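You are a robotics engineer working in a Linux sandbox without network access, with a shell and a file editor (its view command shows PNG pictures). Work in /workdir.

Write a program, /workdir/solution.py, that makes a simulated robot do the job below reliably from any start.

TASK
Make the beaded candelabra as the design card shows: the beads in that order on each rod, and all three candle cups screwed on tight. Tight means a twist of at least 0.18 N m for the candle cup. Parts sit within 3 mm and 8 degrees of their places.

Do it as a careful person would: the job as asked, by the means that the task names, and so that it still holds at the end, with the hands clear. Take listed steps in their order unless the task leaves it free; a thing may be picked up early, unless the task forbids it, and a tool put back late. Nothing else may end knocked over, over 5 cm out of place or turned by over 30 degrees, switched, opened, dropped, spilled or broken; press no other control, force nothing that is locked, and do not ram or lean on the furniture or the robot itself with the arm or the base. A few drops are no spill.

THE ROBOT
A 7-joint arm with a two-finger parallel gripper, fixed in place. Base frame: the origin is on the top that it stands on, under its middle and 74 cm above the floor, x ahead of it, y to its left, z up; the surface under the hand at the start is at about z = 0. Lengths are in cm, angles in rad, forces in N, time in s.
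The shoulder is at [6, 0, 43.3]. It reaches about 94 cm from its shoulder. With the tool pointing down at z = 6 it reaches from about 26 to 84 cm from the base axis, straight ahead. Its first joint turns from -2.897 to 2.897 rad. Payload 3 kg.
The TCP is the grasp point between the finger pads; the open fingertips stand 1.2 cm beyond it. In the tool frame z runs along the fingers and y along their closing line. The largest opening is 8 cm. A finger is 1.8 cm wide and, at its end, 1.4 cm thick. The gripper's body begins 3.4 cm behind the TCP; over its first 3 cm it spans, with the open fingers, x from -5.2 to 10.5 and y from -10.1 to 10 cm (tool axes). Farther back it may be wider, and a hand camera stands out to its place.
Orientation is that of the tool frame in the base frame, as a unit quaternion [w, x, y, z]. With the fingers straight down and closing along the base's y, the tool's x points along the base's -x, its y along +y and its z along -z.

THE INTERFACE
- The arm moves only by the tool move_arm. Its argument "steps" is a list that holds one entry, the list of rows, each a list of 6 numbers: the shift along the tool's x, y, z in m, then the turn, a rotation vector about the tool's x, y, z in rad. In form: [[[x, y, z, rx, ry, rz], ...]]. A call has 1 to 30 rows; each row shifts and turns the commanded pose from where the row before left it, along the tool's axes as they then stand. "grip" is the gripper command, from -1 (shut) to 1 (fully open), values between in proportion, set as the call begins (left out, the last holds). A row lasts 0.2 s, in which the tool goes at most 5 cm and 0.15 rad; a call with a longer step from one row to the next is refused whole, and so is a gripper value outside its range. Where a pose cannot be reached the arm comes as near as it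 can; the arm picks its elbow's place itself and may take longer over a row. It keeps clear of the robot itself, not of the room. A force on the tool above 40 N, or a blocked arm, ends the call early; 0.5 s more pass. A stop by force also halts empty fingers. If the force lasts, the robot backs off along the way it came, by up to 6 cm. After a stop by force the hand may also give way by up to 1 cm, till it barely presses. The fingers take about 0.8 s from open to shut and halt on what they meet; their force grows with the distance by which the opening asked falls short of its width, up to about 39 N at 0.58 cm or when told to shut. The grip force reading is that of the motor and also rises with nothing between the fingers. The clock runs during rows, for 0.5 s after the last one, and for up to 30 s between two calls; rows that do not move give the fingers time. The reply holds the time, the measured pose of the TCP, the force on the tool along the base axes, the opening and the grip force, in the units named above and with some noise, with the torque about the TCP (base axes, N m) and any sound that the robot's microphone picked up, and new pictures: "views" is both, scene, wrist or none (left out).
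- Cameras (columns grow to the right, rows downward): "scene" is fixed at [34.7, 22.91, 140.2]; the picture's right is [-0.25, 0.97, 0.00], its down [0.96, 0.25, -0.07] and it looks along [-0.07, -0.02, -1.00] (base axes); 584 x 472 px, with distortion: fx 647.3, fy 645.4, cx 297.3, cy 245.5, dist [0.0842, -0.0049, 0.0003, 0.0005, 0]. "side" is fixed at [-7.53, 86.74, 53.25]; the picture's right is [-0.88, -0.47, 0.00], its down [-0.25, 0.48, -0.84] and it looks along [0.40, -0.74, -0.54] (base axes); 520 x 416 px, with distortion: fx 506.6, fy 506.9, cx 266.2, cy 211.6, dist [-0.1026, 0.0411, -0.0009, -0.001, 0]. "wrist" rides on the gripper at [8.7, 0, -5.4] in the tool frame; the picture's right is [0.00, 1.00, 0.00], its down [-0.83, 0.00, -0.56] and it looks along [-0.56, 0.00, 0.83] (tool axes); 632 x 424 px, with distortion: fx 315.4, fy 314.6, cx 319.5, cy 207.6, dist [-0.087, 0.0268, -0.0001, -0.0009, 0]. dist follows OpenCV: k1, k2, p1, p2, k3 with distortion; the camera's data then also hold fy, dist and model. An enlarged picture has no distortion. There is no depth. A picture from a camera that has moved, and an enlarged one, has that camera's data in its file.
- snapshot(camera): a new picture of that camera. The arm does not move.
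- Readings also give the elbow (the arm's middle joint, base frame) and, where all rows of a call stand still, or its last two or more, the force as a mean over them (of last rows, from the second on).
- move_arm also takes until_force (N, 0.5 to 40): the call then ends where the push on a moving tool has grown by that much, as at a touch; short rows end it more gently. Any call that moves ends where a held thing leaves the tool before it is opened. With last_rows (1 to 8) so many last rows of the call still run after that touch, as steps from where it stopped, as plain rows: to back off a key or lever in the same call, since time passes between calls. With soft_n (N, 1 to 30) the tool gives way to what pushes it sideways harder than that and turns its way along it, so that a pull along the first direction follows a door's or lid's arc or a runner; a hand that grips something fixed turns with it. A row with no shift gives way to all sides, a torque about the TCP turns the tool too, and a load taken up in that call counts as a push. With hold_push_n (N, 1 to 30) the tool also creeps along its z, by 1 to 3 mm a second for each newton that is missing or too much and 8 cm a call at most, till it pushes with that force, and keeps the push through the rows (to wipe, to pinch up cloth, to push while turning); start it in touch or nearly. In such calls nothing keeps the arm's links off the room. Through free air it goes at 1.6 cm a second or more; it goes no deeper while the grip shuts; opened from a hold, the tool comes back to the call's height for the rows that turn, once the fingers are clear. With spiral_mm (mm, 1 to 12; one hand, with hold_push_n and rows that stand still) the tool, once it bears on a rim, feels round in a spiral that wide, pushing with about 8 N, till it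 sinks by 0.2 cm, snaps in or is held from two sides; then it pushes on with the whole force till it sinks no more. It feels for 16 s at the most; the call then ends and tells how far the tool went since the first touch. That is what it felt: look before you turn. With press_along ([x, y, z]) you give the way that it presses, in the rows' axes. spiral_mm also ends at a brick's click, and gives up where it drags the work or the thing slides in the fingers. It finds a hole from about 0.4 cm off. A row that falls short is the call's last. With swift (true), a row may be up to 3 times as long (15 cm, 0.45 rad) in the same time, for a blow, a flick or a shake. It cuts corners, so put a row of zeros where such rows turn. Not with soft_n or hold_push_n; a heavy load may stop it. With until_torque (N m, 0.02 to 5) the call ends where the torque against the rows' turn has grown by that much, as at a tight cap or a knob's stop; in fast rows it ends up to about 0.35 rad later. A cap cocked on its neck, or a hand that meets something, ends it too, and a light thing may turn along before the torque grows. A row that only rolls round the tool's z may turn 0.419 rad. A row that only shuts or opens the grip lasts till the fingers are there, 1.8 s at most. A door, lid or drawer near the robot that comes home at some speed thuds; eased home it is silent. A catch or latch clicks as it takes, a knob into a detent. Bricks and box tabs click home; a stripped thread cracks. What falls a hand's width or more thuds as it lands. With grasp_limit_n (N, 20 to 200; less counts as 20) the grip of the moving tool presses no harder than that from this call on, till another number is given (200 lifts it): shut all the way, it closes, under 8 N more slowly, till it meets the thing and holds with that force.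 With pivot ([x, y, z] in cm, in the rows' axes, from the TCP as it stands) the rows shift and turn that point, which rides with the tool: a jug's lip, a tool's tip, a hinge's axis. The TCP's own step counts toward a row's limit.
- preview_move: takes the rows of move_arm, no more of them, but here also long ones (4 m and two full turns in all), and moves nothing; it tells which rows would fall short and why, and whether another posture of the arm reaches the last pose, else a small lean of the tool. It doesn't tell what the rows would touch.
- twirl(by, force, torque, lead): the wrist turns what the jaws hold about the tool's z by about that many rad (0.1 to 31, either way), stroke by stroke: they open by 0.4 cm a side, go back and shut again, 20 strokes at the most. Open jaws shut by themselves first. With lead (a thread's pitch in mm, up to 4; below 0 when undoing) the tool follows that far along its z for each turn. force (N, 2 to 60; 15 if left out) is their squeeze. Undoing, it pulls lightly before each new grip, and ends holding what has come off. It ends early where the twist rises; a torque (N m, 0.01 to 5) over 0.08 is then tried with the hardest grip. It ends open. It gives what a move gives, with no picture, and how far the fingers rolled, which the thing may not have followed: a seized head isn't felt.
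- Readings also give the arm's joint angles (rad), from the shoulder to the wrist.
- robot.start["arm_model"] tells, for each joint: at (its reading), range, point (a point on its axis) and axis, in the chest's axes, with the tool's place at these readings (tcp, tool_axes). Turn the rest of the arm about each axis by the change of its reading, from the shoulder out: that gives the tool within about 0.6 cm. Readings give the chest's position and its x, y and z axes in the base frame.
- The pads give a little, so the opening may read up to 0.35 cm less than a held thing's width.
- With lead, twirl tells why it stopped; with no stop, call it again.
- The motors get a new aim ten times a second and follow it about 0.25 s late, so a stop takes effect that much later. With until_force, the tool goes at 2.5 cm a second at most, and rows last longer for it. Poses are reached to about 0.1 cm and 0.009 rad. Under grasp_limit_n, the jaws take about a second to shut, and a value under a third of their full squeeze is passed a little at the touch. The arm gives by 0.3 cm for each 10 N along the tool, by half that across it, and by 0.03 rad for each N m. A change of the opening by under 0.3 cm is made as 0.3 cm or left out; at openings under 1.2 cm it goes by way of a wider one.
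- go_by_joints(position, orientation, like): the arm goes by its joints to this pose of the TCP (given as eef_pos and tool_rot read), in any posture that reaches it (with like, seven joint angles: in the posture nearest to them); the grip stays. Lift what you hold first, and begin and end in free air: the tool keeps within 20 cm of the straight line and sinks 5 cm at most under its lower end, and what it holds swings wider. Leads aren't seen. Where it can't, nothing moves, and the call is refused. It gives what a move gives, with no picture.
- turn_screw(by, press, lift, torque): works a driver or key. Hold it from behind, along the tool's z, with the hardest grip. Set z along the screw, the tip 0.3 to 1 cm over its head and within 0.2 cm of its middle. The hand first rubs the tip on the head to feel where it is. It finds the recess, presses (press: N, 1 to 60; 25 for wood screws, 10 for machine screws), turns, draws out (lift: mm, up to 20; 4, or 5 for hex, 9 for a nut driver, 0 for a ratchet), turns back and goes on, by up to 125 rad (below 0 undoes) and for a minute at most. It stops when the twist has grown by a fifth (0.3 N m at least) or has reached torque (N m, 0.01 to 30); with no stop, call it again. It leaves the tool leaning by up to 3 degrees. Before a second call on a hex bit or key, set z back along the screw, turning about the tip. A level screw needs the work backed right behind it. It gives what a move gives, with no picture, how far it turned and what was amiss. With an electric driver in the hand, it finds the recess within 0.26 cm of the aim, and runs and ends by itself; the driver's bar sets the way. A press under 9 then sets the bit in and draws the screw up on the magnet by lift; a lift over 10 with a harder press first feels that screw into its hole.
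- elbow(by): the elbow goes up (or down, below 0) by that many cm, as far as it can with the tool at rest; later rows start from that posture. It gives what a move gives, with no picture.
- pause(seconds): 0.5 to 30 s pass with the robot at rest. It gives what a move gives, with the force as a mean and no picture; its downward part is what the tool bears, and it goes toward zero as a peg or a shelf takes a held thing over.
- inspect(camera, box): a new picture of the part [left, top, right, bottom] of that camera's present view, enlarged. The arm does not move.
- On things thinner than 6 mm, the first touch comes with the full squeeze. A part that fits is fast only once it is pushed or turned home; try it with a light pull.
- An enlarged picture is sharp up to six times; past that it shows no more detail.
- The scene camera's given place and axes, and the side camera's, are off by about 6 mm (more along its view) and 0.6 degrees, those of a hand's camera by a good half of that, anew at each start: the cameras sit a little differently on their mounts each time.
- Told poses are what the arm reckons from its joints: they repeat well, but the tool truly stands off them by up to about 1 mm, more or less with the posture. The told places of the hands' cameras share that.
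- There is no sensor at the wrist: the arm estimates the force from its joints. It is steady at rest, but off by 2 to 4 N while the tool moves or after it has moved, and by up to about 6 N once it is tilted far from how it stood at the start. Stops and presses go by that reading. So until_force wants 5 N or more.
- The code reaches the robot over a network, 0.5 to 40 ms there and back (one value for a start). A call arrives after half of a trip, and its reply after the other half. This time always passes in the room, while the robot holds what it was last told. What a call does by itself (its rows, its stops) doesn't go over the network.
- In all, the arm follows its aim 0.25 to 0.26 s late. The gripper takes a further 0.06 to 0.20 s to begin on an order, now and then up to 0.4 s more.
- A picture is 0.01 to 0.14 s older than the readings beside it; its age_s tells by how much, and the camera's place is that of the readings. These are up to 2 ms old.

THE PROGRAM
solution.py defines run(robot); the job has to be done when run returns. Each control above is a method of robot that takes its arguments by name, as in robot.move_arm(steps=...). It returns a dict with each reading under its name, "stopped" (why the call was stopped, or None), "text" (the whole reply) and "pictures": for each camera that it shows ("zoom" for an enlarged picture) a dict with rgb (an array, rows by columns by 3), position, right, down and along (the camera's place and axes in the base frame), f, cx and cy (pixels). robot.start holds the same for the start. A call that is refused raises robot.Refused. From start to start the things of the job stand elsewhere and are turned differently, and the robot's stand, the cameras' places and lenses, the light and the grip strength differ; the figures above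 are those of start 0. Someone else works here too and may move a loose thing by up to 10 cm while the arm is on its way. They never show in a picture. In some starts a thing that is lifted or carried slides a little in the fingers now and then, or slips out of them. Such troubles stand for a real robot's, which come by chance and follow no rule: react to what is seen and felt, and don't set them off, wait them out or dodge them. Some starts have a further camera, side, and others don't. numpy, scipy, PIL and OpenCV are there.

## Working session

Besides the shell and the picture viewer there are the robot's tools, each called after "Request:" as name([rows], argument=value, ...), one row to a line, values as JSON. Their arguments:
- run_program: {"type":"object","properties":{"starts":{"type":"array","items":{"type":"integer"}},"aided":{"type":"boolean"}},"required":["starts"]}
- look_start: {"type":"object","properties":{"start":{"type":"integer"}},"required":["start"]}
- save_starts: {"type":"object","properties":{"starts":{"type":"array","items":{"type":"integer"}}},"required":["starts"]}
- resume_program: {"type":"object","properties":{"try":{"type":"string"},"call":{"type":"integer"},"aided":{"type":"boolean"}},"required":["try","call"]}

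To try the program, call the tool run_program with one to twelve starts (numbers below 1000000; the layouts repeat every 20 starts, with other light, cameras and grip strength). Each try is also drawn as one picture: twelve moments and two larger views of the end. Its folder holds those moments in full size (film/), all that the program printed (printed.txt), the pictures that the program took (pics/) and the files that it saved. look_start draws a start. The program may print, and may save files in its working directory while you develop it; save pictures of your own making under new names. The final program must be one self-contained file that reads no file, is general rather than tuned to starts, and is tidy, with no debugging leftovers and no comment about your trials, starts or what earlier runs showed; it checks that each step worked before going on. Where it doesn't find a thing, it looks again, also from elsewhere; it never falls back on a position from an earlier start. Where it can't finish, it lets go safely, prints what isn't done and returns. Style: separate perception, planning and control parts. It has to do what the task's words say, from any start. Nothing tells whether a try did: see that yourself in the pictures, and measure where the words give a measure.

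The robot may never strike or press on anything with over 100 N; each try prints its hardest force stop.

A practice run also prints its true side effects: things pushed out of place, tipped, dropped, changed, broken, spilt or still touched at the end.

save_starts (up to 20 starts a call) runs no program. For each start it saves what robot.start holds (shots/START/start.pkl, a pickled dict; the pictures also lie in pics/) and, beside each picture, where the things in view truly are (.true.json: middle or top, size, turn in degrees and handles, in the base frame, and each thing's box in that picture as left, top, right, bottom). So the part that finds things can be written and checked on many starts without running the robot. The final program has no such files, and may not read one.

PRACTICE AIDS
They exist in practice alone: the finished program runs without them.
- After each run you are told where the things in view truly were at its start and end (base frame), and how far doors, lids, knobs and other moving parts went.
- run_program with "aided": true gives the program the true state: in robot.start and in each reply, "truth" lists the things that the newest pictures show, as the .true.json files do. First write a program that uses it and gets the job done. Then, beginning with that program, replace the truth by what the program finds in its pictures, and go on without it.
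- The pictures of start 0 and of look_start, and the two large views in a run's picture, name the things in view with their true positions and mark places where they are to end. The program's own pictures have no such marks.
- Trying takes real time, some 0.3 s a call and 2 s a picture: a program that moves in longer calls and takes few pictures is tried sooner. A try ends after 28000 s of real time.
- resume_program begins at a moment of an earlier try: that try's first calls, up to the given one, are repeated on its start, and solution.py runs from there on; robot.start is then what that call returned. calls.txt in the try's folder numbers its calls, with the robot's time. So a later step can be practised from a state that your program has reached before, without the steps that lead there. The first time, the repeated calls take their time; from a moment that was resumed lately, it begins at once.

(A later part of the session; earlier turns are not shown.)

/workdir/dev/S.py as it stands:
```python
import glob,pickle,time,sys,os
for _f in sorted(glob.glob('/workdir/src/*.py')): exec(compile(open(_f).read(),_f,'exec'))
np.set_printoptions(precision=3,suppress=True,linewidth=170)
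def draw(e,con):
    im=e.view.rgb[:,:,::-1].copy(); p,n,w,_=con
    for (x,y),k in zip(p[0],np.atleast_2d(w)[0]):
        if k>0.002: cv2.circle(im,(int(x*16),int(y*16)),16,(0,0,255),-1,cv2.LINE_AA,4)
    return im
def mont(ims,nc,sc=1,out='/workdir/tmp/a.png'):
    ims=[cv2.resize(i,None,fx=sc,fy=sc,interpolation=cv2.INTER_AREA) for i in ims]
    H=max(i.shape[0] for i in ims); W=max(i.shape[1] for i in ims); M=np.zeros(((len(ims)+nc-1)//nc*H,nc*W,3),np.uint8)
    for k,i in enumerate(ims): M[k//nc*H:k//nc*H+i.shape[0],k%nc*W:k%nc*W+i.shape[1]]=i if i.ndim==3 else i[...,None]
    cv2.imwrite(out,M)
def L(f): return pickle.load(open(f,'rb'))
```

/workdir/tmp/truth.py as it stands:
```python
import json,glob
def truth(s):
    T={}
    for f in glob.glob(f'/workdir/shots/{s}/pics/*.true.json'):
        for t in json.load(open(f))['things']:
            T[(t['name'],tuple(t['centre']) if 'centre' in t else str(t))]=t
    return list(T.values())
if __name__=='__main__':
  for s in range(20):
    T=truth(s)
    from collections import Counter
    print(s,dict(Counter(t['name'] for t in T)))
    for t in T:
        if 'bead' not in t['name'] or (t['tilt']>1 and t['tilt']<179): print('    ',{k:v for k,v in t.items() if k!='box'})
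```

View /workdir/tmp/a.png

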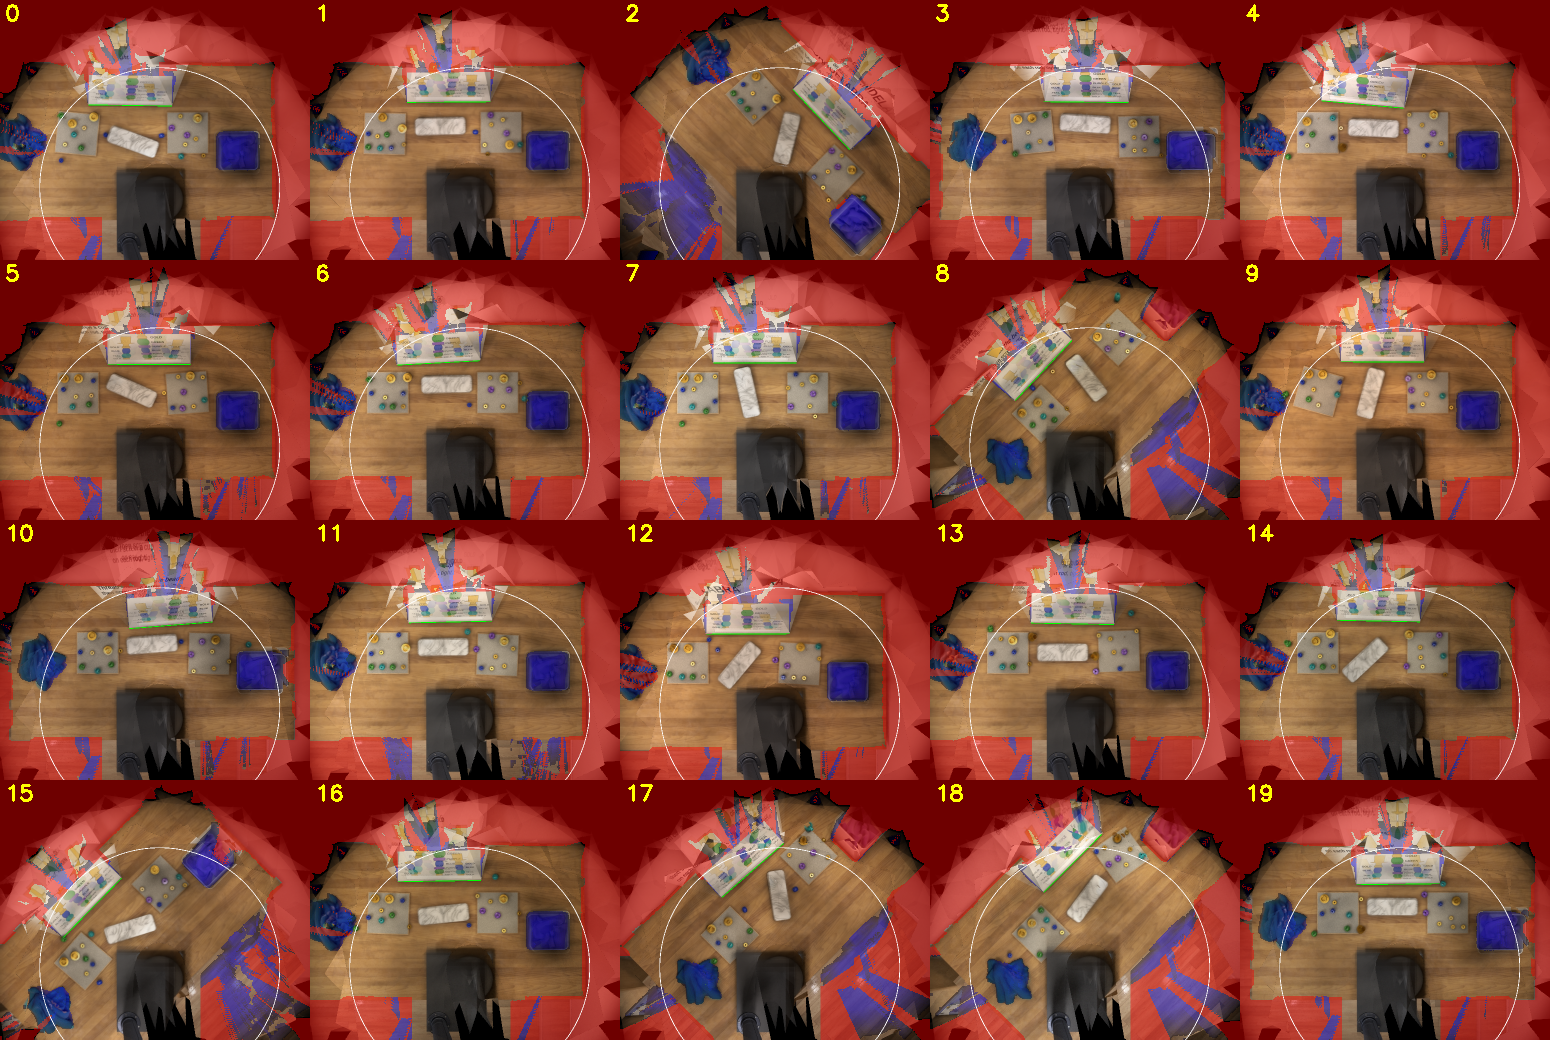

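```bash
cd /workdir && awk -F'[][ ]' '$2>=800 && $2<=860' runs/027_start31/printed.txt | cut -c1-330; sed -n '826,848p' runs/027_start31/calls.txt | cut -c1-260; cat tmp/x_31b.py; sed -n 1,200p dev/mock.py
```

```text
[805 916s] d110 rod [36.43  4.61 10.4 ] sc 0.55 free 
[808 920s] d111 rod [36.43  4.61 10.4 ] sc 0.48 free [36.43  4.61 10.41]
[810 920s] d112 fit cup n1 c [35.26  3.26 15.28] d [-0.02  0.01  0.05] ax [0. 0. 1.] sc 2.55 0.3s
[810 920s] hold [-0.07  0.01  0.58] [ 0.19 -0.   -0.98] was [-0.07  0.02  0.61] [ 0.19 -0.01 -0.98] gap 2.52
[814 927s] creep False left [-0.    0.02 -0.58] of -0.90 F [0.3, 1.7, -3.2] tilt 0.003
[816 928s] !! move_arm [36.53, 4.47, 12.62] [0.4, 2.0, -1.5] 3.54 ['stopped in row 1: the force on the tool passed its limit at 86 N (the readings are from after the stop); the commanded pose is now the measured one']
[819 933s] plan_turning [36.43  4.61 12.94] yaw -80 pitch 0 roll 0 cost 1.4 q [-0.7 -0.1  0.9  3.   0.4  0.2  1.3] 0.1s
[823 935s] d113 fit cup n1 c [36.59  4.51 12.19] d [ 0.16 -0.1   0.  ] ax [-0.    0.01  1.  ] sc 3.15 0.1s
[826 940s] creep True left [-0.03 -0.05 -0.03] of 0.00 F [2.8, 1.1, 0.4] tilt 0.014
[830 947s] stroke 1.5 False False [36.41  4.6  12.99] [ 0.2  0.2 -0.   3.   0.2 -0.   2. ] F ([-0.9, 0.5, 1.2], -0.04, 19.0, '')
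[832 950s] plan_turning [36.59  4.51 12.93] yaw -80 pitch 0 roll 0 cost 1.4 q [-0.7 -0.1  1.   3.   0.4  0.2  1.3] 0.1s
[842 964s] d114 fit cup n1 c [36.14  5.07 12.04] d [-0.44  0.57 -0.14] ax [-0.08 -0.29  0.95] sc -0.05 0.1s
[842 964s] Setback: the cup is not to be seen on the first outer rod
826 940.3 s move_arm
827 941.6 s move_arm
828 943.1 s move_arm
829 946.1 s move_arm
830 947.0 s move_arm
831 948.9 s move_arm
832 950.2 s move_arm
833 953.0 s move_arm
834 954.7 s move_arm
835 956.5 s go_by_joints
836 958.3 s go_by_joints
837 960.0 s go_by_joints
838 961.8 s go_by_joints
839 961.8 s preview_move
840 963.0 s move_arm
841 963.8 s move_arm
842 963.8 s inspect
843 965.1 s move_arm
844 966.2 s move_arm
845 967.3 s move_arm
846 968.8 s go_by_joints
847 970.4 s go_by_joints
848 971.1 s move_arm
BLOB="eJzt3VuMZHldwPGue1+q7wtzqYQsyYoblA1ENlFYnXYHs+gAMRsQXxBmZgd63Z2dyVzQVSQawgLSGiJFIoRg4hMPAgkvRh6ESHwCXoyRB0z0xaAhwIMxgaho/epX//mfc+pcu875nTrV30/CbE91V9W5fJl/n1Pn8ofdT72mszb1B+NHT7rXrt69MZav+tdvvHDvzo3xyctfuH/z9ouPvfv6rTs3Hrt5//l7z169c+fqi+OT4bvv3Lh+64W79+7cv35v/MnxSW/6k+OTwQvP6I98cnxl7cPjy61r44+Mnx4/eqV1pf3h8fHgpPfMvRdv35CntN/78+OPfVS/2zlpPTF+29ve9mv/NzH948ravfG1j13e++61L3/u5sNPHj35+Q++59sXX300njx80nnx6u+Mj7sn/bvXrz5/9c7k1Y4PL6+/4Yc/esfnXvnjS+OXJq950r377O/dGD919As6h08dPfxN8a2Xxiede7duT77T1QdOendl/sbHF4/3JhP1ej9Rxw/NT9Ll7uj2c/oW90+6N6/euzt+1/jRyVI77hz3jzdkpo+3grN8OJmJf/vn3/zKh95ydPSzv3jyZ3/1k5/5mszE8fnJG06m+u//9UtP/td7f6QvefyKp44edxM8++Kl8fHDT136j0+Lzxy/cvKsRy53X/WBd8wmIuOt3/93P/WPv/23R0effef7f/fjd990FHzrP/qL193tPfJj99bHj8e80Z8Ofnn2RjdOutev3nlmWkj3vbdu3Rsnv+sTf/Orr/3B+9589PH/fObh5+49omttEtj151KedPvhDz3xGz/54aUfr7/xn7b+cnxp+qTe3edv3Z6unMkE//H2728+/cb/nq3h3t1nn7lxd/atx9qffv7c849/Tedl+tCfv/+jv/6Vn3790fQhWYpXLt4/aV2fn4K3rrff+nx78hOT9X//dcEoPxAX5ZPv+V53bdRwGxObm+7P0LfWVsH2A/v7MlMHU+2pg4P9Cf1T1LICzhBaozUr0pgT+VbdmZTCtyazdDDT6UhpnhR3cFDD4j9TaI3WLGxGRL5ddyal2NlxpWlV+t/OxOHhQUQtK+GMoDVasyOFbW3FlrYyrSkt6XBKa4u2Zr7wzxhaozUbWwHhNTT9dj1xlGx3V1uTGTpMUeuKOANojdYsbEVE19FoZVoTfoR86CEpq9uV/+rXtFY1WqM1S9LYcKj/a7Xc2mlNjVaqNW3poSlpzP2X0qzQGq1ZGIbII27tyKfSo+ADjbY35TpLUuuqWHm0Rms2hsP01qa11ZlIaaQ0N0a+bELKCv5JaVWjNVqz5I+2Cbcmn0uPgg80mhwDqTW9LEGNq+DMoDVas7Adoo+5tdPpzGqrM5HS6LHf2pS29fIJWrNDa7RmRRvT4wjdY27tdCdCDzSaP1pIG3N/UpoVWqO14tZOdYbqToB7TD6ZardbrW53VlvdmZTi4EB6enmi0lbEGUBr6WitLFJa0dp2duJKG43kPDbRm5i9+Ao4PNzZ0aLOnZO29E9KK47WstBaOfQ4oOLPk8aCx0Yr6Ux66/dHo2ltdWdSCv186twcqa6k1XAm0Fo2WiuHtHa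a5+0+EHy029W9uP2+1DZakdZknNzdnW9NlLAKzgxay0Zr5ZA9FEWfsxsS/l6nI3s7BhPTv9adSSmkKJnP8+fPnTt/Xv+kteJoLRutlUN+kz/N8/Zmwq31et2u/m9WW92ZlELm7HysElbAGUJr2WTOaG1x2po7F2X2iXmGvYDwd/r93tT6xPSBujMphV6ZdG9P6rpwgdJOi9ay0Vo5ZC+FtFbkOdLY/v58aaPR+nqvJ731+7Pa6s6kFDJnFyb29i7MSHMlrYAzhNayyZzR2uLc3lc9FyXfGLq/n3SF9Y2Nfn8wkP/Nrj1fdyaluBCr1NVwJtBaNlorh+yhkN6kstnnSqn2Q+a/L51JaWK0Iq3JfF28eOHCxYv7+8HWHswlcqG1bDJftLY4aa3fd+eizI5wTOXviRP33cFgfV3+N7tOc92ZlEJKi5KZk6tRB8/sQTpay0Zr5XB7X6WywSBPa+nXV1+fkpFlWlvdmZRiOHR9zbcmtZW4OlYarWWjtXLIUY3SmHxSLl8/+HQpVvZ9I7S09fVVuua8GyelsIODcGmbm8Fj4JGG1rLRWjlkz6v25sa/9J8/OHD3yIn/vu4H2NyUdTRakdaiZ/AouS+S3hsperwo4tFaNlorh+yhkN6kMbcXNvmn0+8bEV1HMQ81kszb/NHu/h4i88cgIA6tZZN5o7XFaWt6Jor8Vp/+mUtSa4lryTKJyug8umOo3LwH744Uv18bYbSWTeeR1hYl+yfkMyX5WlqLvePsA/NXWM9YSzYxVEznVI8Q9XOuV9rX1rhPbR60lk3nlNYWJa25PR1SWvIYmnQ/HFkXeqczv3bkXJnpY/UFUiI/r3LUgSwJ+Xr+TiJIR2vZ/LzS2iKkLt0i2Nra2JDxIPlnZRnLfXHCj2pncnaMrhn5uxxTPj0PsN5ISuLnNThWxt0jCWloLZufV1pbhGwLuNZkqyBtyyD+Gut6HrOcG9Oaabf1uPLJY3VnUorg3Ab397i7I1FbPrSWLTi3tHZ67sgYGROkNl1i80su+X44er6fHkWuV2budOTYy+kjdWdSivD86r0c5avgPZKoLRutZQvPL62dlmwNyLEx8pXbMxn/k+7eOPPfkcrkOljaXacjR+HMrjpfdyaliFsW0Xu/aW2lrpqVQ2vZ4pYFrRWndclS2tra3nalzZ+vkXbnCKlKrhejI2m3K63pOTOr2posD3dHkeB9Lc+do7dktJYtbp5prTj9/FiWkyyl+K33rDvi6BXm9f4ZQu/PMV1LdSZSmuj8yhWZ5T4awfsk+Tv2UlsSWssWnV9aOx3fltx3Vs/giDuTQ++RE/8a2pqe9Setyefuso5W77P3sOgd4NxvHtQWj9ayJS07WivG/9sf/B03KuvOEXrGn1bX78vn7rKOVu+z9zC9l0j43paMo8loLVvSXNNaMe7ffllmbrmFz07Lc58v6cyd9TcY6P7ctbVV/OxduN86wvdKorYstJYtOre0djruX/+9PT8WzJ9bm3zviPA6kaPJ6yqiOknLLnoPOLdFVXVtSdPm/pY0xWnzYoHWsiUtu7Pa2mlfRf/113sWumUWbi18R5zwtWXqWffW5pea24Jy93/zd7cMjqNVKH9eTjMNp3serWWbX2pnvbXTvJJbTrrU9Ov56wXI3STc19GrMCw6700Qt+S0qeBd4Cxqq2ZeTjcVRZ9Fa3nELTlaO01tek0Uv8zCrc1PJa3JXEdbk59z+4qquappVfNy+ikp+jxayxa3tGkt6/XO4m/2yypuTVS/bmjtLGpua5SDPGgNVmgNVmgNVmgNVmgNVmgNVmgNVsppjdqQjdZghdZghdZgpazWqA1ZaA1WaA1WaA1WaA1WaA1WaA1WaA1WaA1WaA1WymuN2pCO1mCF1mCF1mCF1mCF1mCF1mCF1mCF1mCF1mCF1mCF1mCF1mCF1mCF1mCF1mCF1mCF1mCF1mCF1mCF1mCF1mCF1mCF1mCF1mCF1mCF1mCF1mCF1mCF1mCF1mCF1mCF1mCF1mCF1mCF1mCF1mCF1mCF1mCF1mCF1mCF1mCF1mCF1mCF1mCF1mCF1mCF1mCF1mCF1mCF1mCF1mCF1mCF1mCF1mCF1mCF1mCF1mCF1mCF1mCF1mCF1mCF1mCF1mCF1mCF1mCF1mCF1mCF1lBUr9ed6kwUeR6toajlb63d7nb7/UEJFllOWFRvxtXWnmi18jyT1lDMsrfWmli8s/WZwaDfL2vJoZj+hG+tWG20hiKWu7VWS6ak14sWU9TGDLXVR5Z7cm1ZvdEa8lv+1mRqZATNU1KSranNCfkbrdVD/q1Iqy392bSG/JrQmu7tyNvVvOGM9sYYWg9Z7tHaiuz7oDXk1bTWknvaTLT9gNQmra2vy7xWsTyRTLfK4sbRTidPbbSGvJraWnxVW4l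2d3d2fGuMofbc3ibfWrS2dju9NlpDPk1prdNxe3HTRsvk0oRrTV5BxtCqliniaWvJ2wfSW/o+XVpDPs1tTcbCuKKGKdwYKqMo2wbW9P/jWbX5rYR2O/oKtIZ8mtJatzs/hiaXth3LjaG6dUBr1nSbzu2Pd0dShLcS5psLjqi0hnya0pr/7N3v8UgaMZNLC7dmtYwh9HcXEWwuXFxcb8GtBVpDHk1prd0ObxtIa2ml7SSgtfro7zjB2tJ663bjeqM15NGk1oJjqN8yiB8zpavdObRWJ13y0d6yagvvA6E15NGk1ub35WpreUrb2/OtuU/f2edhQ7fIVLC1uNrmP5EPjqK0hnRNbC06hkptSVsDrrAgaW1nR+eYz95t6PaYr01bG41k7Y1GvjVZ99LaaCSljUa9njwipcl/Ox2tg9aQrKmtxX1GldaaFrY/E26NbQMLZZZRvvhpprVmqrumdPHTnL7PI3kvh2vt4EBbE7RmRcbKZRY/1bTWRE1tTT59T9+XG7/3Ntya9ra97bYN2OdRleEwuFb9FkD493+3BSB/6u//+tu/zegbP+W01jSr0FqwNhkJZTwMj6F7EVKatqZkG5wxtFq6LSZkne7uSm1+j61FR3nETzutNUuTW9OjJV1pwb0e2tpwqPsMZa+G2x4I/qmtuT0ffgy1XP5nyXDo95+L0WhnZ/6MFlrD4prfWnQMDR4F7sdRmT/9F3z/AWnN7dHVMZRtg6roFluwNN2HLrX51oKfrcunVWJjg9ZQxGq0plOa1Vr406mDEN8axxRVxe2L8q354+/1M/ikY4Zk/fvP4WkNWZrf2tpa3jE0rbWDA/Z5VCt4VZ9wa+44Vn9s0fyRkHpmnv6b4vb4errPl9agVqW1+TE0enZLfGuHh8FtAz6jqpI/Tzw6hgZb8+e4dLuyZoOliaTrLtAavNVtLf8YSms2/LniYr614JHg7fbmpjxnYyN6TebgfpHwWcm0BmeVWot+RpWvNf9ZMPs8quXXkHzm7ksbjXxr3a6W5lrTkTc4hiZfR4bW4DS/NX9uS9Ex1I+d/jdV9nlUyf+LsL6un7r71kYjN4Z2OnpGcqsVvoqMvkbylRZoDV7zWwtemzlva2HB31IZQ6sTvE+6rNHgCKqtjUbzV5BJvmYzrSFJ81tz5+zlG0Pj+c+AOVayKnLUt/w/W9Zl8Hjv+dL0OgvFrh9Da/DOVmtp3OckbBtUJXhOyzxtTWqTP2X9Ba8fk+e6WLQGp/mt5T1WMpvb5qa1agT3Lum5evNHdusIKq3Jn/oTtIaiVqG1rGMlXW/Rr1yFwwf0N1P5V3swsFsHZ8X+vmwbSGe6T2NnJ/mMFTeCytd67HfSHg9aw7xVaS1pDE2/i2PQ1gPsy63G/v729t6eLmm3RZa91v0ZLeEry8xfd57W4Kxma8GjwPPzZ16wbVAFt8/W7Tt322T51r7u+w1eMSt6/gutwVmV1sLbBsGzw4pxew9prQqyt1b25YZrK9KAnqnnW5PrANIa5q1aa8HzJ4pz+w3tlv/ZIlfECrfmts2K1uDvpSGfutMaoprfmj8Kb70E8jpWy/7ska0wvXZptDX9TlHuus20hqjmtyaCRxgvgu2Carmm3PHfwT3pp22D1hBnFVoTsjWsn872Q9zjwc9uoz9V9TKGI3uX3Fr1rfk9T2VWczp55oLWmmA1WkMzSFE6YrrzWoK12V+LmdZWF63BkvskMdya369OaygLrcGS60qKC7fmj5KkNZSB1mDJfTaozWlt7jFaQ5loDdb80Q/amv/UkNZQLlqDlegxEL62+XsC0RoWQWuw4q8M4wUfozWUhdZgJXz8Vy+g35czWfRrWsPiaA12/HGs/opX/spX/l5A5R7vTWtnEa3Bih81w9e78te98kYjuR+aVEFrKI7WYCf+6qRO64Hws2gNxdEa7IQ786XFNebRGoqjNdiJGz/TOnNoDUXRGuxE93LkKY3WcBq0Bju0Biu0BjtamdZGa6gSrcFSkT0etIZF0BosxX/arh2GH6c1LIbWUC+3P4TWUDVagxV3jktwFKU1VIHWYENqcHdypDVUidZgwxcR3u9BaygbrcGGHiHua5NzkvU7tIZyWbRW7xxiWYSvvSBluFGU1lCu6lurew6xLILXkpEy9Doy8h1aQ7mqbq3u+cPyaM9xhdAaylVta3XPHZZL0jWyaA1lozXYib/mH62hfLSGetEarNBaE7TbdU9BGWitCWiN1qx0OnVPwaLK6IzWLNAarVnpduuegkWU1RmtWaA1erPS69U9BadXdmm0Vi1aa35vTfmdu9+vewpOj9YUrVWP1lRTfuemNVqzQmvNb60pv3MPBk0Z7efRmqK16tGaakpr6+tNmVLHN0FrqilrkNaa31pTfufe2GjKVoyopi5as0F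rzW9tMKh7CvLZ3GxOaxal0Vp1aK35ra2v1z0F+WxtNaU1m9JorTq01vzWNjbqnoKcGtGaVWe0VilaozUr25ubdU9CFsvSaK1CtEZrVkbDYd2TkM62NFqrEK01vrXlH5lmRtvbdU9CMuvOaK1StEZrViZLd2ur7omIV0dptFYhWmt8a8u6/uYs8RKmtXxobXG0lsf6+s5O3dOQ0xIvY1rLg9bKQGt5bG/v7tY9DTkt8TKmtTxorQy0lsfODq0tqp7Slm85ZJHW9uueiHyWdhnTWj67u3t7B3VPRD5Lu4xpLR9aWxyt5TMZQfcP656IfJZ2CdNaPrS2OFrLZzKCHjRkopd0CddV2vItiSy0tihay2t/vzETvaTLmNbyorVF0VleDZrwJV3OtJZXgyZ8SZczreUhn4Q2aMJrX9KdiXa71UqcLFpLRGvF0NrpNWzCa17So5FrbRlqq2MJLKJhE17zkqa1RTRswmtd0vKuca1ZN1bfElhMwya81iUt77o8rdnP/6IaNuk1LuvuhLQ2GrXbwa0D+8qatMKCGjbpNS5rWltUwya9tmXdmdJ3prXTWfpJX5JlTWuLs570uKXWC+jMtKeWZVl3QqQ2WitusUkPz/3Wlvvq4GB/fztgf1+OJdnejl9qtFac5dyXJTjxafPW78tS1h76M8k/vTcxDNDWkmpbX+8+oJUtW2vtkPD7p01jdSznvix5543WaG1Reeet19MGtDU34iX9tLQ1HIZrk8eHQ7+sgj/vW/NrVPaXLsvSbrXaEW4Mzbv8ymY592XJO2+0RmuLSp+jTkfWvoyesrRbLRnjpDf/W3K8/f3wGLq1JaOqfEdri76zH0Hl/VoPLM/SboX4989XRvls574c6XNEaw6tLS59jrQsN6K1Wro3QkbP9N/c9/Z2d6Uwz7Xml9T8Oym/RtOmr96l5uXpogp1z/dppM8RrWXJ00U16p7z4tLmxjXmftbtZXX9JT9TytoK2Z0IL6XwM4L7SvNMn+1SSpe3jnLVPdfFpc0NreWTt46yZU1V/NRVvzzSpimJ9NTrBX/W7WmV3+PTfnPf29uZ2AwI1uY/y4q+m756vqkryr+azdKrXtaUxU9hmXNfVPK80NoiS89C9rTVPYV5yfgZbM3vx5TW0uZidzfa2uamXClVv7u5Gfcc9+qy56O6telfr9mVKVqjNTvLO2VFdbvzrem+j6zWpDbf2caE1JdVm7x2daNonCZ3JpZ76oqgtWVvbX4O6p6e0wq3prXJPpD01qQ0OUJSG3O2t6W25Pfy+3DDrdksvSZWppZ/CvOhteVfk8s+fXlJUf2+nxP/2VF6azs70tpGRHpt7j1kv8qqLD8Lq7KsaA1WssaT+A52pqS19RDpL20U1VeVimnt7KE1VC+9svQOtLThMNracCi1neYdq5tP1I/WYCNvaUmtSVNy7LcUNhjon4OBPJJcG62dTbQGK4u15kobDgcR+mjxd61uTlE3WoOV/K3FdaCtyZHf0da2tpJrK940VgGtwUaR0uJb0/OPpbV+iJ7nQmtwaA12FqvNjaBbW/0IOcdFFH/P6ucZ9aA1WCl2dlv02TqCyrHfWpheHVCuzODO36M2OLSGOhSvTUdQba0X4Wor/k4W84p60RrsFK3NjaBybku0NTkWPKm2YkVjFdEa7BRrzY2g0lU3Qs9yke8WfxeruUWdaA1Wktd8fGuutOBdMpQcN+l6S36X+Hetfj5RP1qDnbS1Hn3MleZak+uS6p+djp7lot+Nf4+k923OtcSwGFrDcohvTapyjXm+tvnXiKuJMRRBtAYr0dZcaYNBtLROR44Fd72lvUr4cUqDojXYCbbgS5PWondD1LNctLbk1wCS0BqsBEe5YGv9frQ1OW7S9xb/CkAyWoOVcGu+NG1NryUvf7qzXFxt4dewn240D62hDq4011rw7tV6VLivbTDwz+NzKBRFa7ASHEF7PX+vW6XHgvuR1D2LbQMUR2uwEiwtqTU/kvrn0RqKojVYCZYm904L3z+t15PjJ4MjqXse2wYoitZgJdiantESbM2f5+Jq02dxTCSKozVYCZem97UNtyaP+ZHUPY/WUBStwYq05sfPaGtSm57FN18bx3ujGFqDlfAIOt+aHBeu57n43vyzKQ350RqshEuTrqKtzdfmn01ryI/WYEVa86Ultabfcb3VPc1oJlqDlfAIKkW12+Ha5LhwasPiaA02oiOoVhVtzZ3H53qjNRRHa7ASLS2ptbW1cG2dTt1TjqahNViJtiZlrSXwtUlvdU85mobWYCVaWhbXG62hKFqDlfB2QXZrwZG07mlHs9AarBQbQcO91T3taBZag5Wk0sI/FV9bPVOMpqI1WEnaLgj/VNJIWs80o5loDVaStgvCP5W03VDPNKOZaA1WkvZ2RH8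uvjVqQ360BitJn01Ff47WsChag5Wkz6aiP0drWBStwUr+vRnUhsXQGqzQGqzQGqwUL4jWcDq0BiuLjoy0hrxoDVYW6QwogtZghc5ghdZghc5ghdZghc5ghdZghc5ghdZghdJghdYAAAAAAAAAAAAAAAAAAAAAAACK+tRrZ5cUHt8bXzvp3bx1/4V74+P+8caVtQ+Pj7c+Mn56/OiV1pX+5C+HH7v82m9+499/+O3v//Wlf/jB4ZVn/vezX3376+984Vf+5zuXvnjzE2/4yJVrlx57y/f/5X27b770pie+8Jp3PP3Or05ftXv96t3Ji148fuRy92uf+eAT45cmr6p//cQrvqN/fWl80r337O2743eNH51/+46+/fnO+171vbc//OTRnfEbv/7Fxw+OvvVN8ciRvE3ys7577cufuzl51pOf/+B7vn3x1Uc/N/VYxrO+8Vu/9PRLk2e96utf+tJzf/J46L1u3H/s/wH2YA0z"

import zlib, base64
def work(j):
    d = pickle.loads(zlib.decompress(base64.b64decode(BLOB))); arm = j.arm
    j.camera.mount = d['mount']; j.camera.palette = Palette.__new__(Palette); j.camera.palette.cast = d['cast']
    for r, t in zip(j.rods, d['tips']): r.tip[:] = t; r.beads = len(r.design)
    j.world = World(Slab(**d['base']), [Slab(**m) for m in d['mats']], Card(**d['card']), d['c'].astype(np.float32), [], j.rods)
    real = arm.robot.r
    class Log:
        Refused = real.Refused
        def __getattr__(s, n):
            def f(**k):
                r = getattr(real, n)(**k); DBG['calls'] += 1
                if n in ('move_arm', 'go_by_joints'):
                    t = [x for x in real.snapshot(camera='scene').get('truth', []) if 'base' in x['name']]
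                    _print(n, np.round(k.get('position', 0), 1), np.round(k.get('like', 0), 2), r['clock'], r['eef_pos'], r['joint angles'], r['ft_force'], r['finger_gap'], r['stopped'], [{k: v for k, v in x.items() if k != 'box'} for x in t])
                return r
            return f
    arm.robot = Log()
    j.camera.last, j.camera.last_pose = real.snapshot(camera='wrist')['pictures']['wrist'], arm.pose
    _print(real.start['joint angles'], real.start['eef_pos'])
    rod = j.rods[0]; rod.tip[:2] = 36.59, 4.51; rod.has_cup = True; rod.turned = 1.5
    j.go(arm.aim.moved(3.5 * UP)); arm.open(3.8)
    pose = Pose(np.array([36.59, 4.51, 12.93]), turn(UP * np.radians(-80)) @ DOWN)
    q = nearest_posture(pose.raised_to(19.1), np.array([-0.7, -0.1, 1., 3., 0.4, 0.2, 1.3]))
    _print(q, j.come_to(Plan(pose, q), pose.moved(4.5 * UP)))
    arm.settle()
Job.work = work
"""Kinematic stand-in for the robot with perfect perception: exercises control flow and planners."""
from S import *
import S, traceback
sys.path.insert(0,'/workdir/tmp')
from truth import truth
class Mock:
    class Refused(Exception): pass
    def __init__(s, lay):
        s.w = L(f'/workdir/tmp/w{lay}.pkl'); s.lay = lay
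        s.start = dict(L(f'/workdir/shots/{lay}/start.pkl'))
        s.pose = Arm(s).pose; s.q = np.array(s.start['joint angles']); s.gap = 8.; s.held = None; s.t = 0; s.n = 0
        s.things = []
        T = [t for t in truth(lay) if 'bead' in t['name'] or 'cup' in t['name']]
        rng = np.random.default_rng(lay)
        for p in s.w['parts']:
            t = min(T + [dict(centre=[999, 0, 0])], key=lambda t: np.linalg.norm(np.array(t['centre'][:2]) - p.centre[:2])); c = p.centre.copy(); ax = UP.copy()
            if np.linalg.norm(np.array(t['centre'][:2]) - p.centre[:2]) < 1.2 and 1 < t['tilt'] < 179:
                tl = np.radians(min(t['tilt'], 180 - t['tilt'])); a = rng.uniform(0, 6.28)
                for m in s.w['mats']:
                    if abs(m.outside(c[:2])) < 2.5:
                        g = np.array([m.outside(c[:2] + e * .01) - m.outside(c[:2]) for e in np.eye(2)]); a = np.arctan2(g[1], g[0])
                ax = np.array([np.sin(tl) * np.cos(a), np.sin(tl) * np.sin(a), np.cos(tl)])
                if p.kind != 'cup': c[2] = t['centre'][2]
            s.things.append(Part(p.kind, c, 1, ax))
        s.tips = [r.tip.copy() for r in s.w['rods']]; s.stack = [[] for _ in range(3)]; s.turned = [0, 0, 0]; s.mz = 0; s.minroom = 9
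    def reading(s, stopped=None):
        s.n += 1
        return {'eef_pos': s.pose.position.tolist(), 'tool_rot': np.roll(Rotation.from_matrix(s.pose.axes).as_quat(), 1).tolist(), 'joint angles': s.q.tolist(), 'finger_gap': s.gap,
                'stopped': stopped, 'moment': [0, 0, s.mz], 'ft_force': [0, 0, 0], 'clock': s.t, 'gripper_force': 0, 'text': ''}
    def carry(s):
        if s.held: t, c, a = s.held; t.centre = s.pose.to_base(c); t.axis = s.pose.axes @ a
    def step(s, pose, q, row):
        pose = Pose(pose.to_base(100 * np.array(row[:3])), pose.axes @ turn(row[3:]))
        return pose, nearest_posture(pose, q)
    def preview_move(s, steps):
        s.n += 1; p, q = s.pose, s.q
        for r in steps[0]:
            p, q = s.step(p, q, r)
            if q is None: return {'text': 'x', 'would fall short': 1}
        return {'text': 'ok'}
    def move_arm(s, steps, grip=None, until_torque=None, **k):
        if len(steps[0]) > 30: raise s.Refused('rows')
        for r in steps[0]:
            if np.linalg.norm(r[:3]) > .05 or np.linalg.norm(r[3:]) > .15: print('REFUSED', r); raise s.Refused('long')
        if grip is not None:
            assert -1 <= grip <= 1
            if grip == -1:
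                t = min(s.things, key=lambda t: np.linalg.norm(t.centre - s.pose.position))
                if np.linalg.norm(t.centre - s.pose.position) < 1.4:
                    s.held = (t, s.pose.to_tool(t.centre), t.axis @ s.pose.axes); s.gap = 2 * SHAPES[t.kind].radius
                else: s.gap = 0
            else:
                s.gap = (grip + 1) * 4; s.mz = 0
                if s.held:
                    t = s.held[0]; s.held = None; tilt = np.degrees(axis_gap(t.kind, t.axis, UP))
                    for i, tip in enumerate(s.tips):
                        if np.linalg.norm((t.centre - tip)[:2]) < .6:
                            if t not in s.stack[i]:
                                t.centre = np.append(tip[:2], BASE_TOP + sum(2 * SHAPES[x.kind].above for x in s.stack[i]) + SHAPES[t.kind].below + .4 * (t.kind == 'cup')); s.stack[i].append(t)
                            t.axis = UP; break
                    else:
                        print('   put down, tilt %.0f' % tilt)
                        t.axis = UP if tilt < 25 else t.axis * np.sign(t.axis[2] + 1e-9) if t.kind in ('teal', 'green') else unit(t.axis * [1, 1, 0] + 1e-3 * UP) if t.kind == 'blue' and tilt > 35 else UP; t.centre[2] = JOB.world.floor(t.centre) + SHAPES[t.kind].depth(t.axis[2])
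        if 'hold_push_n' in k:
            t = min(s.things, key=lambda t: np.linalg.norm(t.centre - s.pose.position)); d = s.pose.axes @ np.sum(steps[0], 0)[:3] * 100
            t.centre = t.centre + d; t.axis = UP; t.centre[2] = JOB.world.floor(t.centre) + SHAPES[t.kind].below; print('   slid', t.kind, d, t.centre)
        for r in steps[0]:
            p, q = s.step(s.pose, s.q, r); s.t += .2
            if q is None: print('   UNREACHABLE', p.position); return s.reading('out of reach')
            if s.held and s.held[0].kind == 'cup':
                for i in range(3):
                    if s.held[0] in s.stack[i]:
                        s.turned[i] += -Rotation.from_matrix(p.axes @ s.pose.axes.T).as_rotvec()[2]; s.mz = max(s.turned[i] - 25.3, 0) * .65
            s.pose, s.q = p, q; s.carry()
            if until_torque and s.mz > until_torque: return s.reading('the torque grew')
        s.t += .5
        return s.reading()
    def go_by_joints(s, position, orientation, like):
        p = Pose(np.array(position), Rotation.from_quat(np.roll(orientation, -1)).as_matrix()); q = nearest_posture(p, np.array(like))
        if q is None: print('   REFUSED joints', p.position); raise s.Refused('no')
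        s.pose, s.q = p, q; s.carry(); s.t += 2
        return s.reading()
    def snapshot(s, camera):
        p = dict(s.start['pictures']['wrist']); P0 = Arm(s).pose
        p['position'] = s.pose.to_base(P0.to_tool(np.array(p['position'])))
        for k in ('right', 'down', 'along'): p[k] = s.pose.axes @ (np.array(p[k]) @ P0.axes)
        return {'pictures': {'wrist': p}}
def interpret(j, pics):
    w = M.w
    for r, t in zip(j.rods, M.tips): r.tip[:] = t
    parts = [Part(t.kind, np.append(t.centre[:2], 0)) for t in M.things if not any(t in st for st in M.stack)]
    W = World(w['base'], [replace(m, size=MAT_SIZE) for m in w['mats']], w['card'], w['clutter'], parts, j.rods)
    for p in parts: p.centre[2] = W.floor(p.centre) + SHAPES[p.kind].below
    return W
def zoom(c, point, radius, kind=None):
    c.arm.settle()
    if c.box(point, radius) is None: raise Setback('the place to look at is out of view')
    return c.arm.pose.to_base(CAMERA_PLACE)
def mfit(kind, ev, guess, axes, span, likely=None):
    t = min((t for t in M.things if t.kind == kind), key=lambda t: np.linalg.norm(t.centre - guess))
    return Fit([(e, t.centre.copy()) for e in ev], t.axis.copy(), 1.5 if np.linalg.norm(t.centre - guess) < 1.6 else 0)
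S.Job.interpret = interpret; S.Camera.zoom = zoom; S.fit_part = mfit
S.fit_rod = lambda e, rod, span: ((e, M.tips[JOB.rods.index(rod)].copy()), 1)
def wrap(name):
    f = getattr(S, name)
    def g(*a, **k):
        t = time.process_time(); r = f(*a, **k)
        if not Q[0]:
            if r is None: print('  ', name, 'NONE')
            elif V or r.cost > 8:
                A = r.pose.axes; print('  ', name, r.pose.position.round(1), 'yaw %.0f pitch %.0f roll %.0f' % tuple(np.degrees([np.arctan2(-A[0, 1], A[1, 1]), np.arcsin(A[2, 0]), np.arcsin(A[2, 1])])), 'cost %.1f' % r.cost, r.joints.round(1), '%.1fs' % (time.process_time() - t))
        return r
    setattr(S, name, g)
Q = [0]; V = os.environ.get('V')
for n in ('plan_grasp', 'plan_threading', 'plan_set_down', 'plan_look', 'plan_turning', 'plan_slide'): wrap(n)
_o = S.onward_costs
def onward(w, rod, *a):
    Q[0] = 1; t = time.process_time(); r = _o(w, rod, *a); Q[0] = 0
    if V or r.min() > 5: print('fetch', rod.name, rod.top_part.kind, r.round(1), '%.1fs' % (time.process_time() - t))
    return r
S.onward_costs = onward
_g = S.grasp_cost
def gc(*a):
    Q[0] = 1; r = _g(*a); Q[0] = 0; return r
S.grasp_cost = gc
_print = print
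def pr(*a):
    if a[0] == 'Setback:' and not isinstance(a[1], Setback): _print(traceback.format_exc())
    _print(*a, flush=True)
S.print = pr
S.MOST_SETBACKS = 4
if __name__ == '__main__':
  for lay in map(int, sys.argv[1:]):
    print('=== layout', lay, flush=True); t0 = time.process_time()
    M = Mock(lay); JOB = Job(M); JOB.work(); JOB.let_go()
    print(lay, 'left', list(JOB.left_to_do()), 'calls', M.n, 'sim %.0f' % M.t, 'cpu %.0f' % (time.process_time() - t0), np.round(M.turned, 1), flush=True)
```

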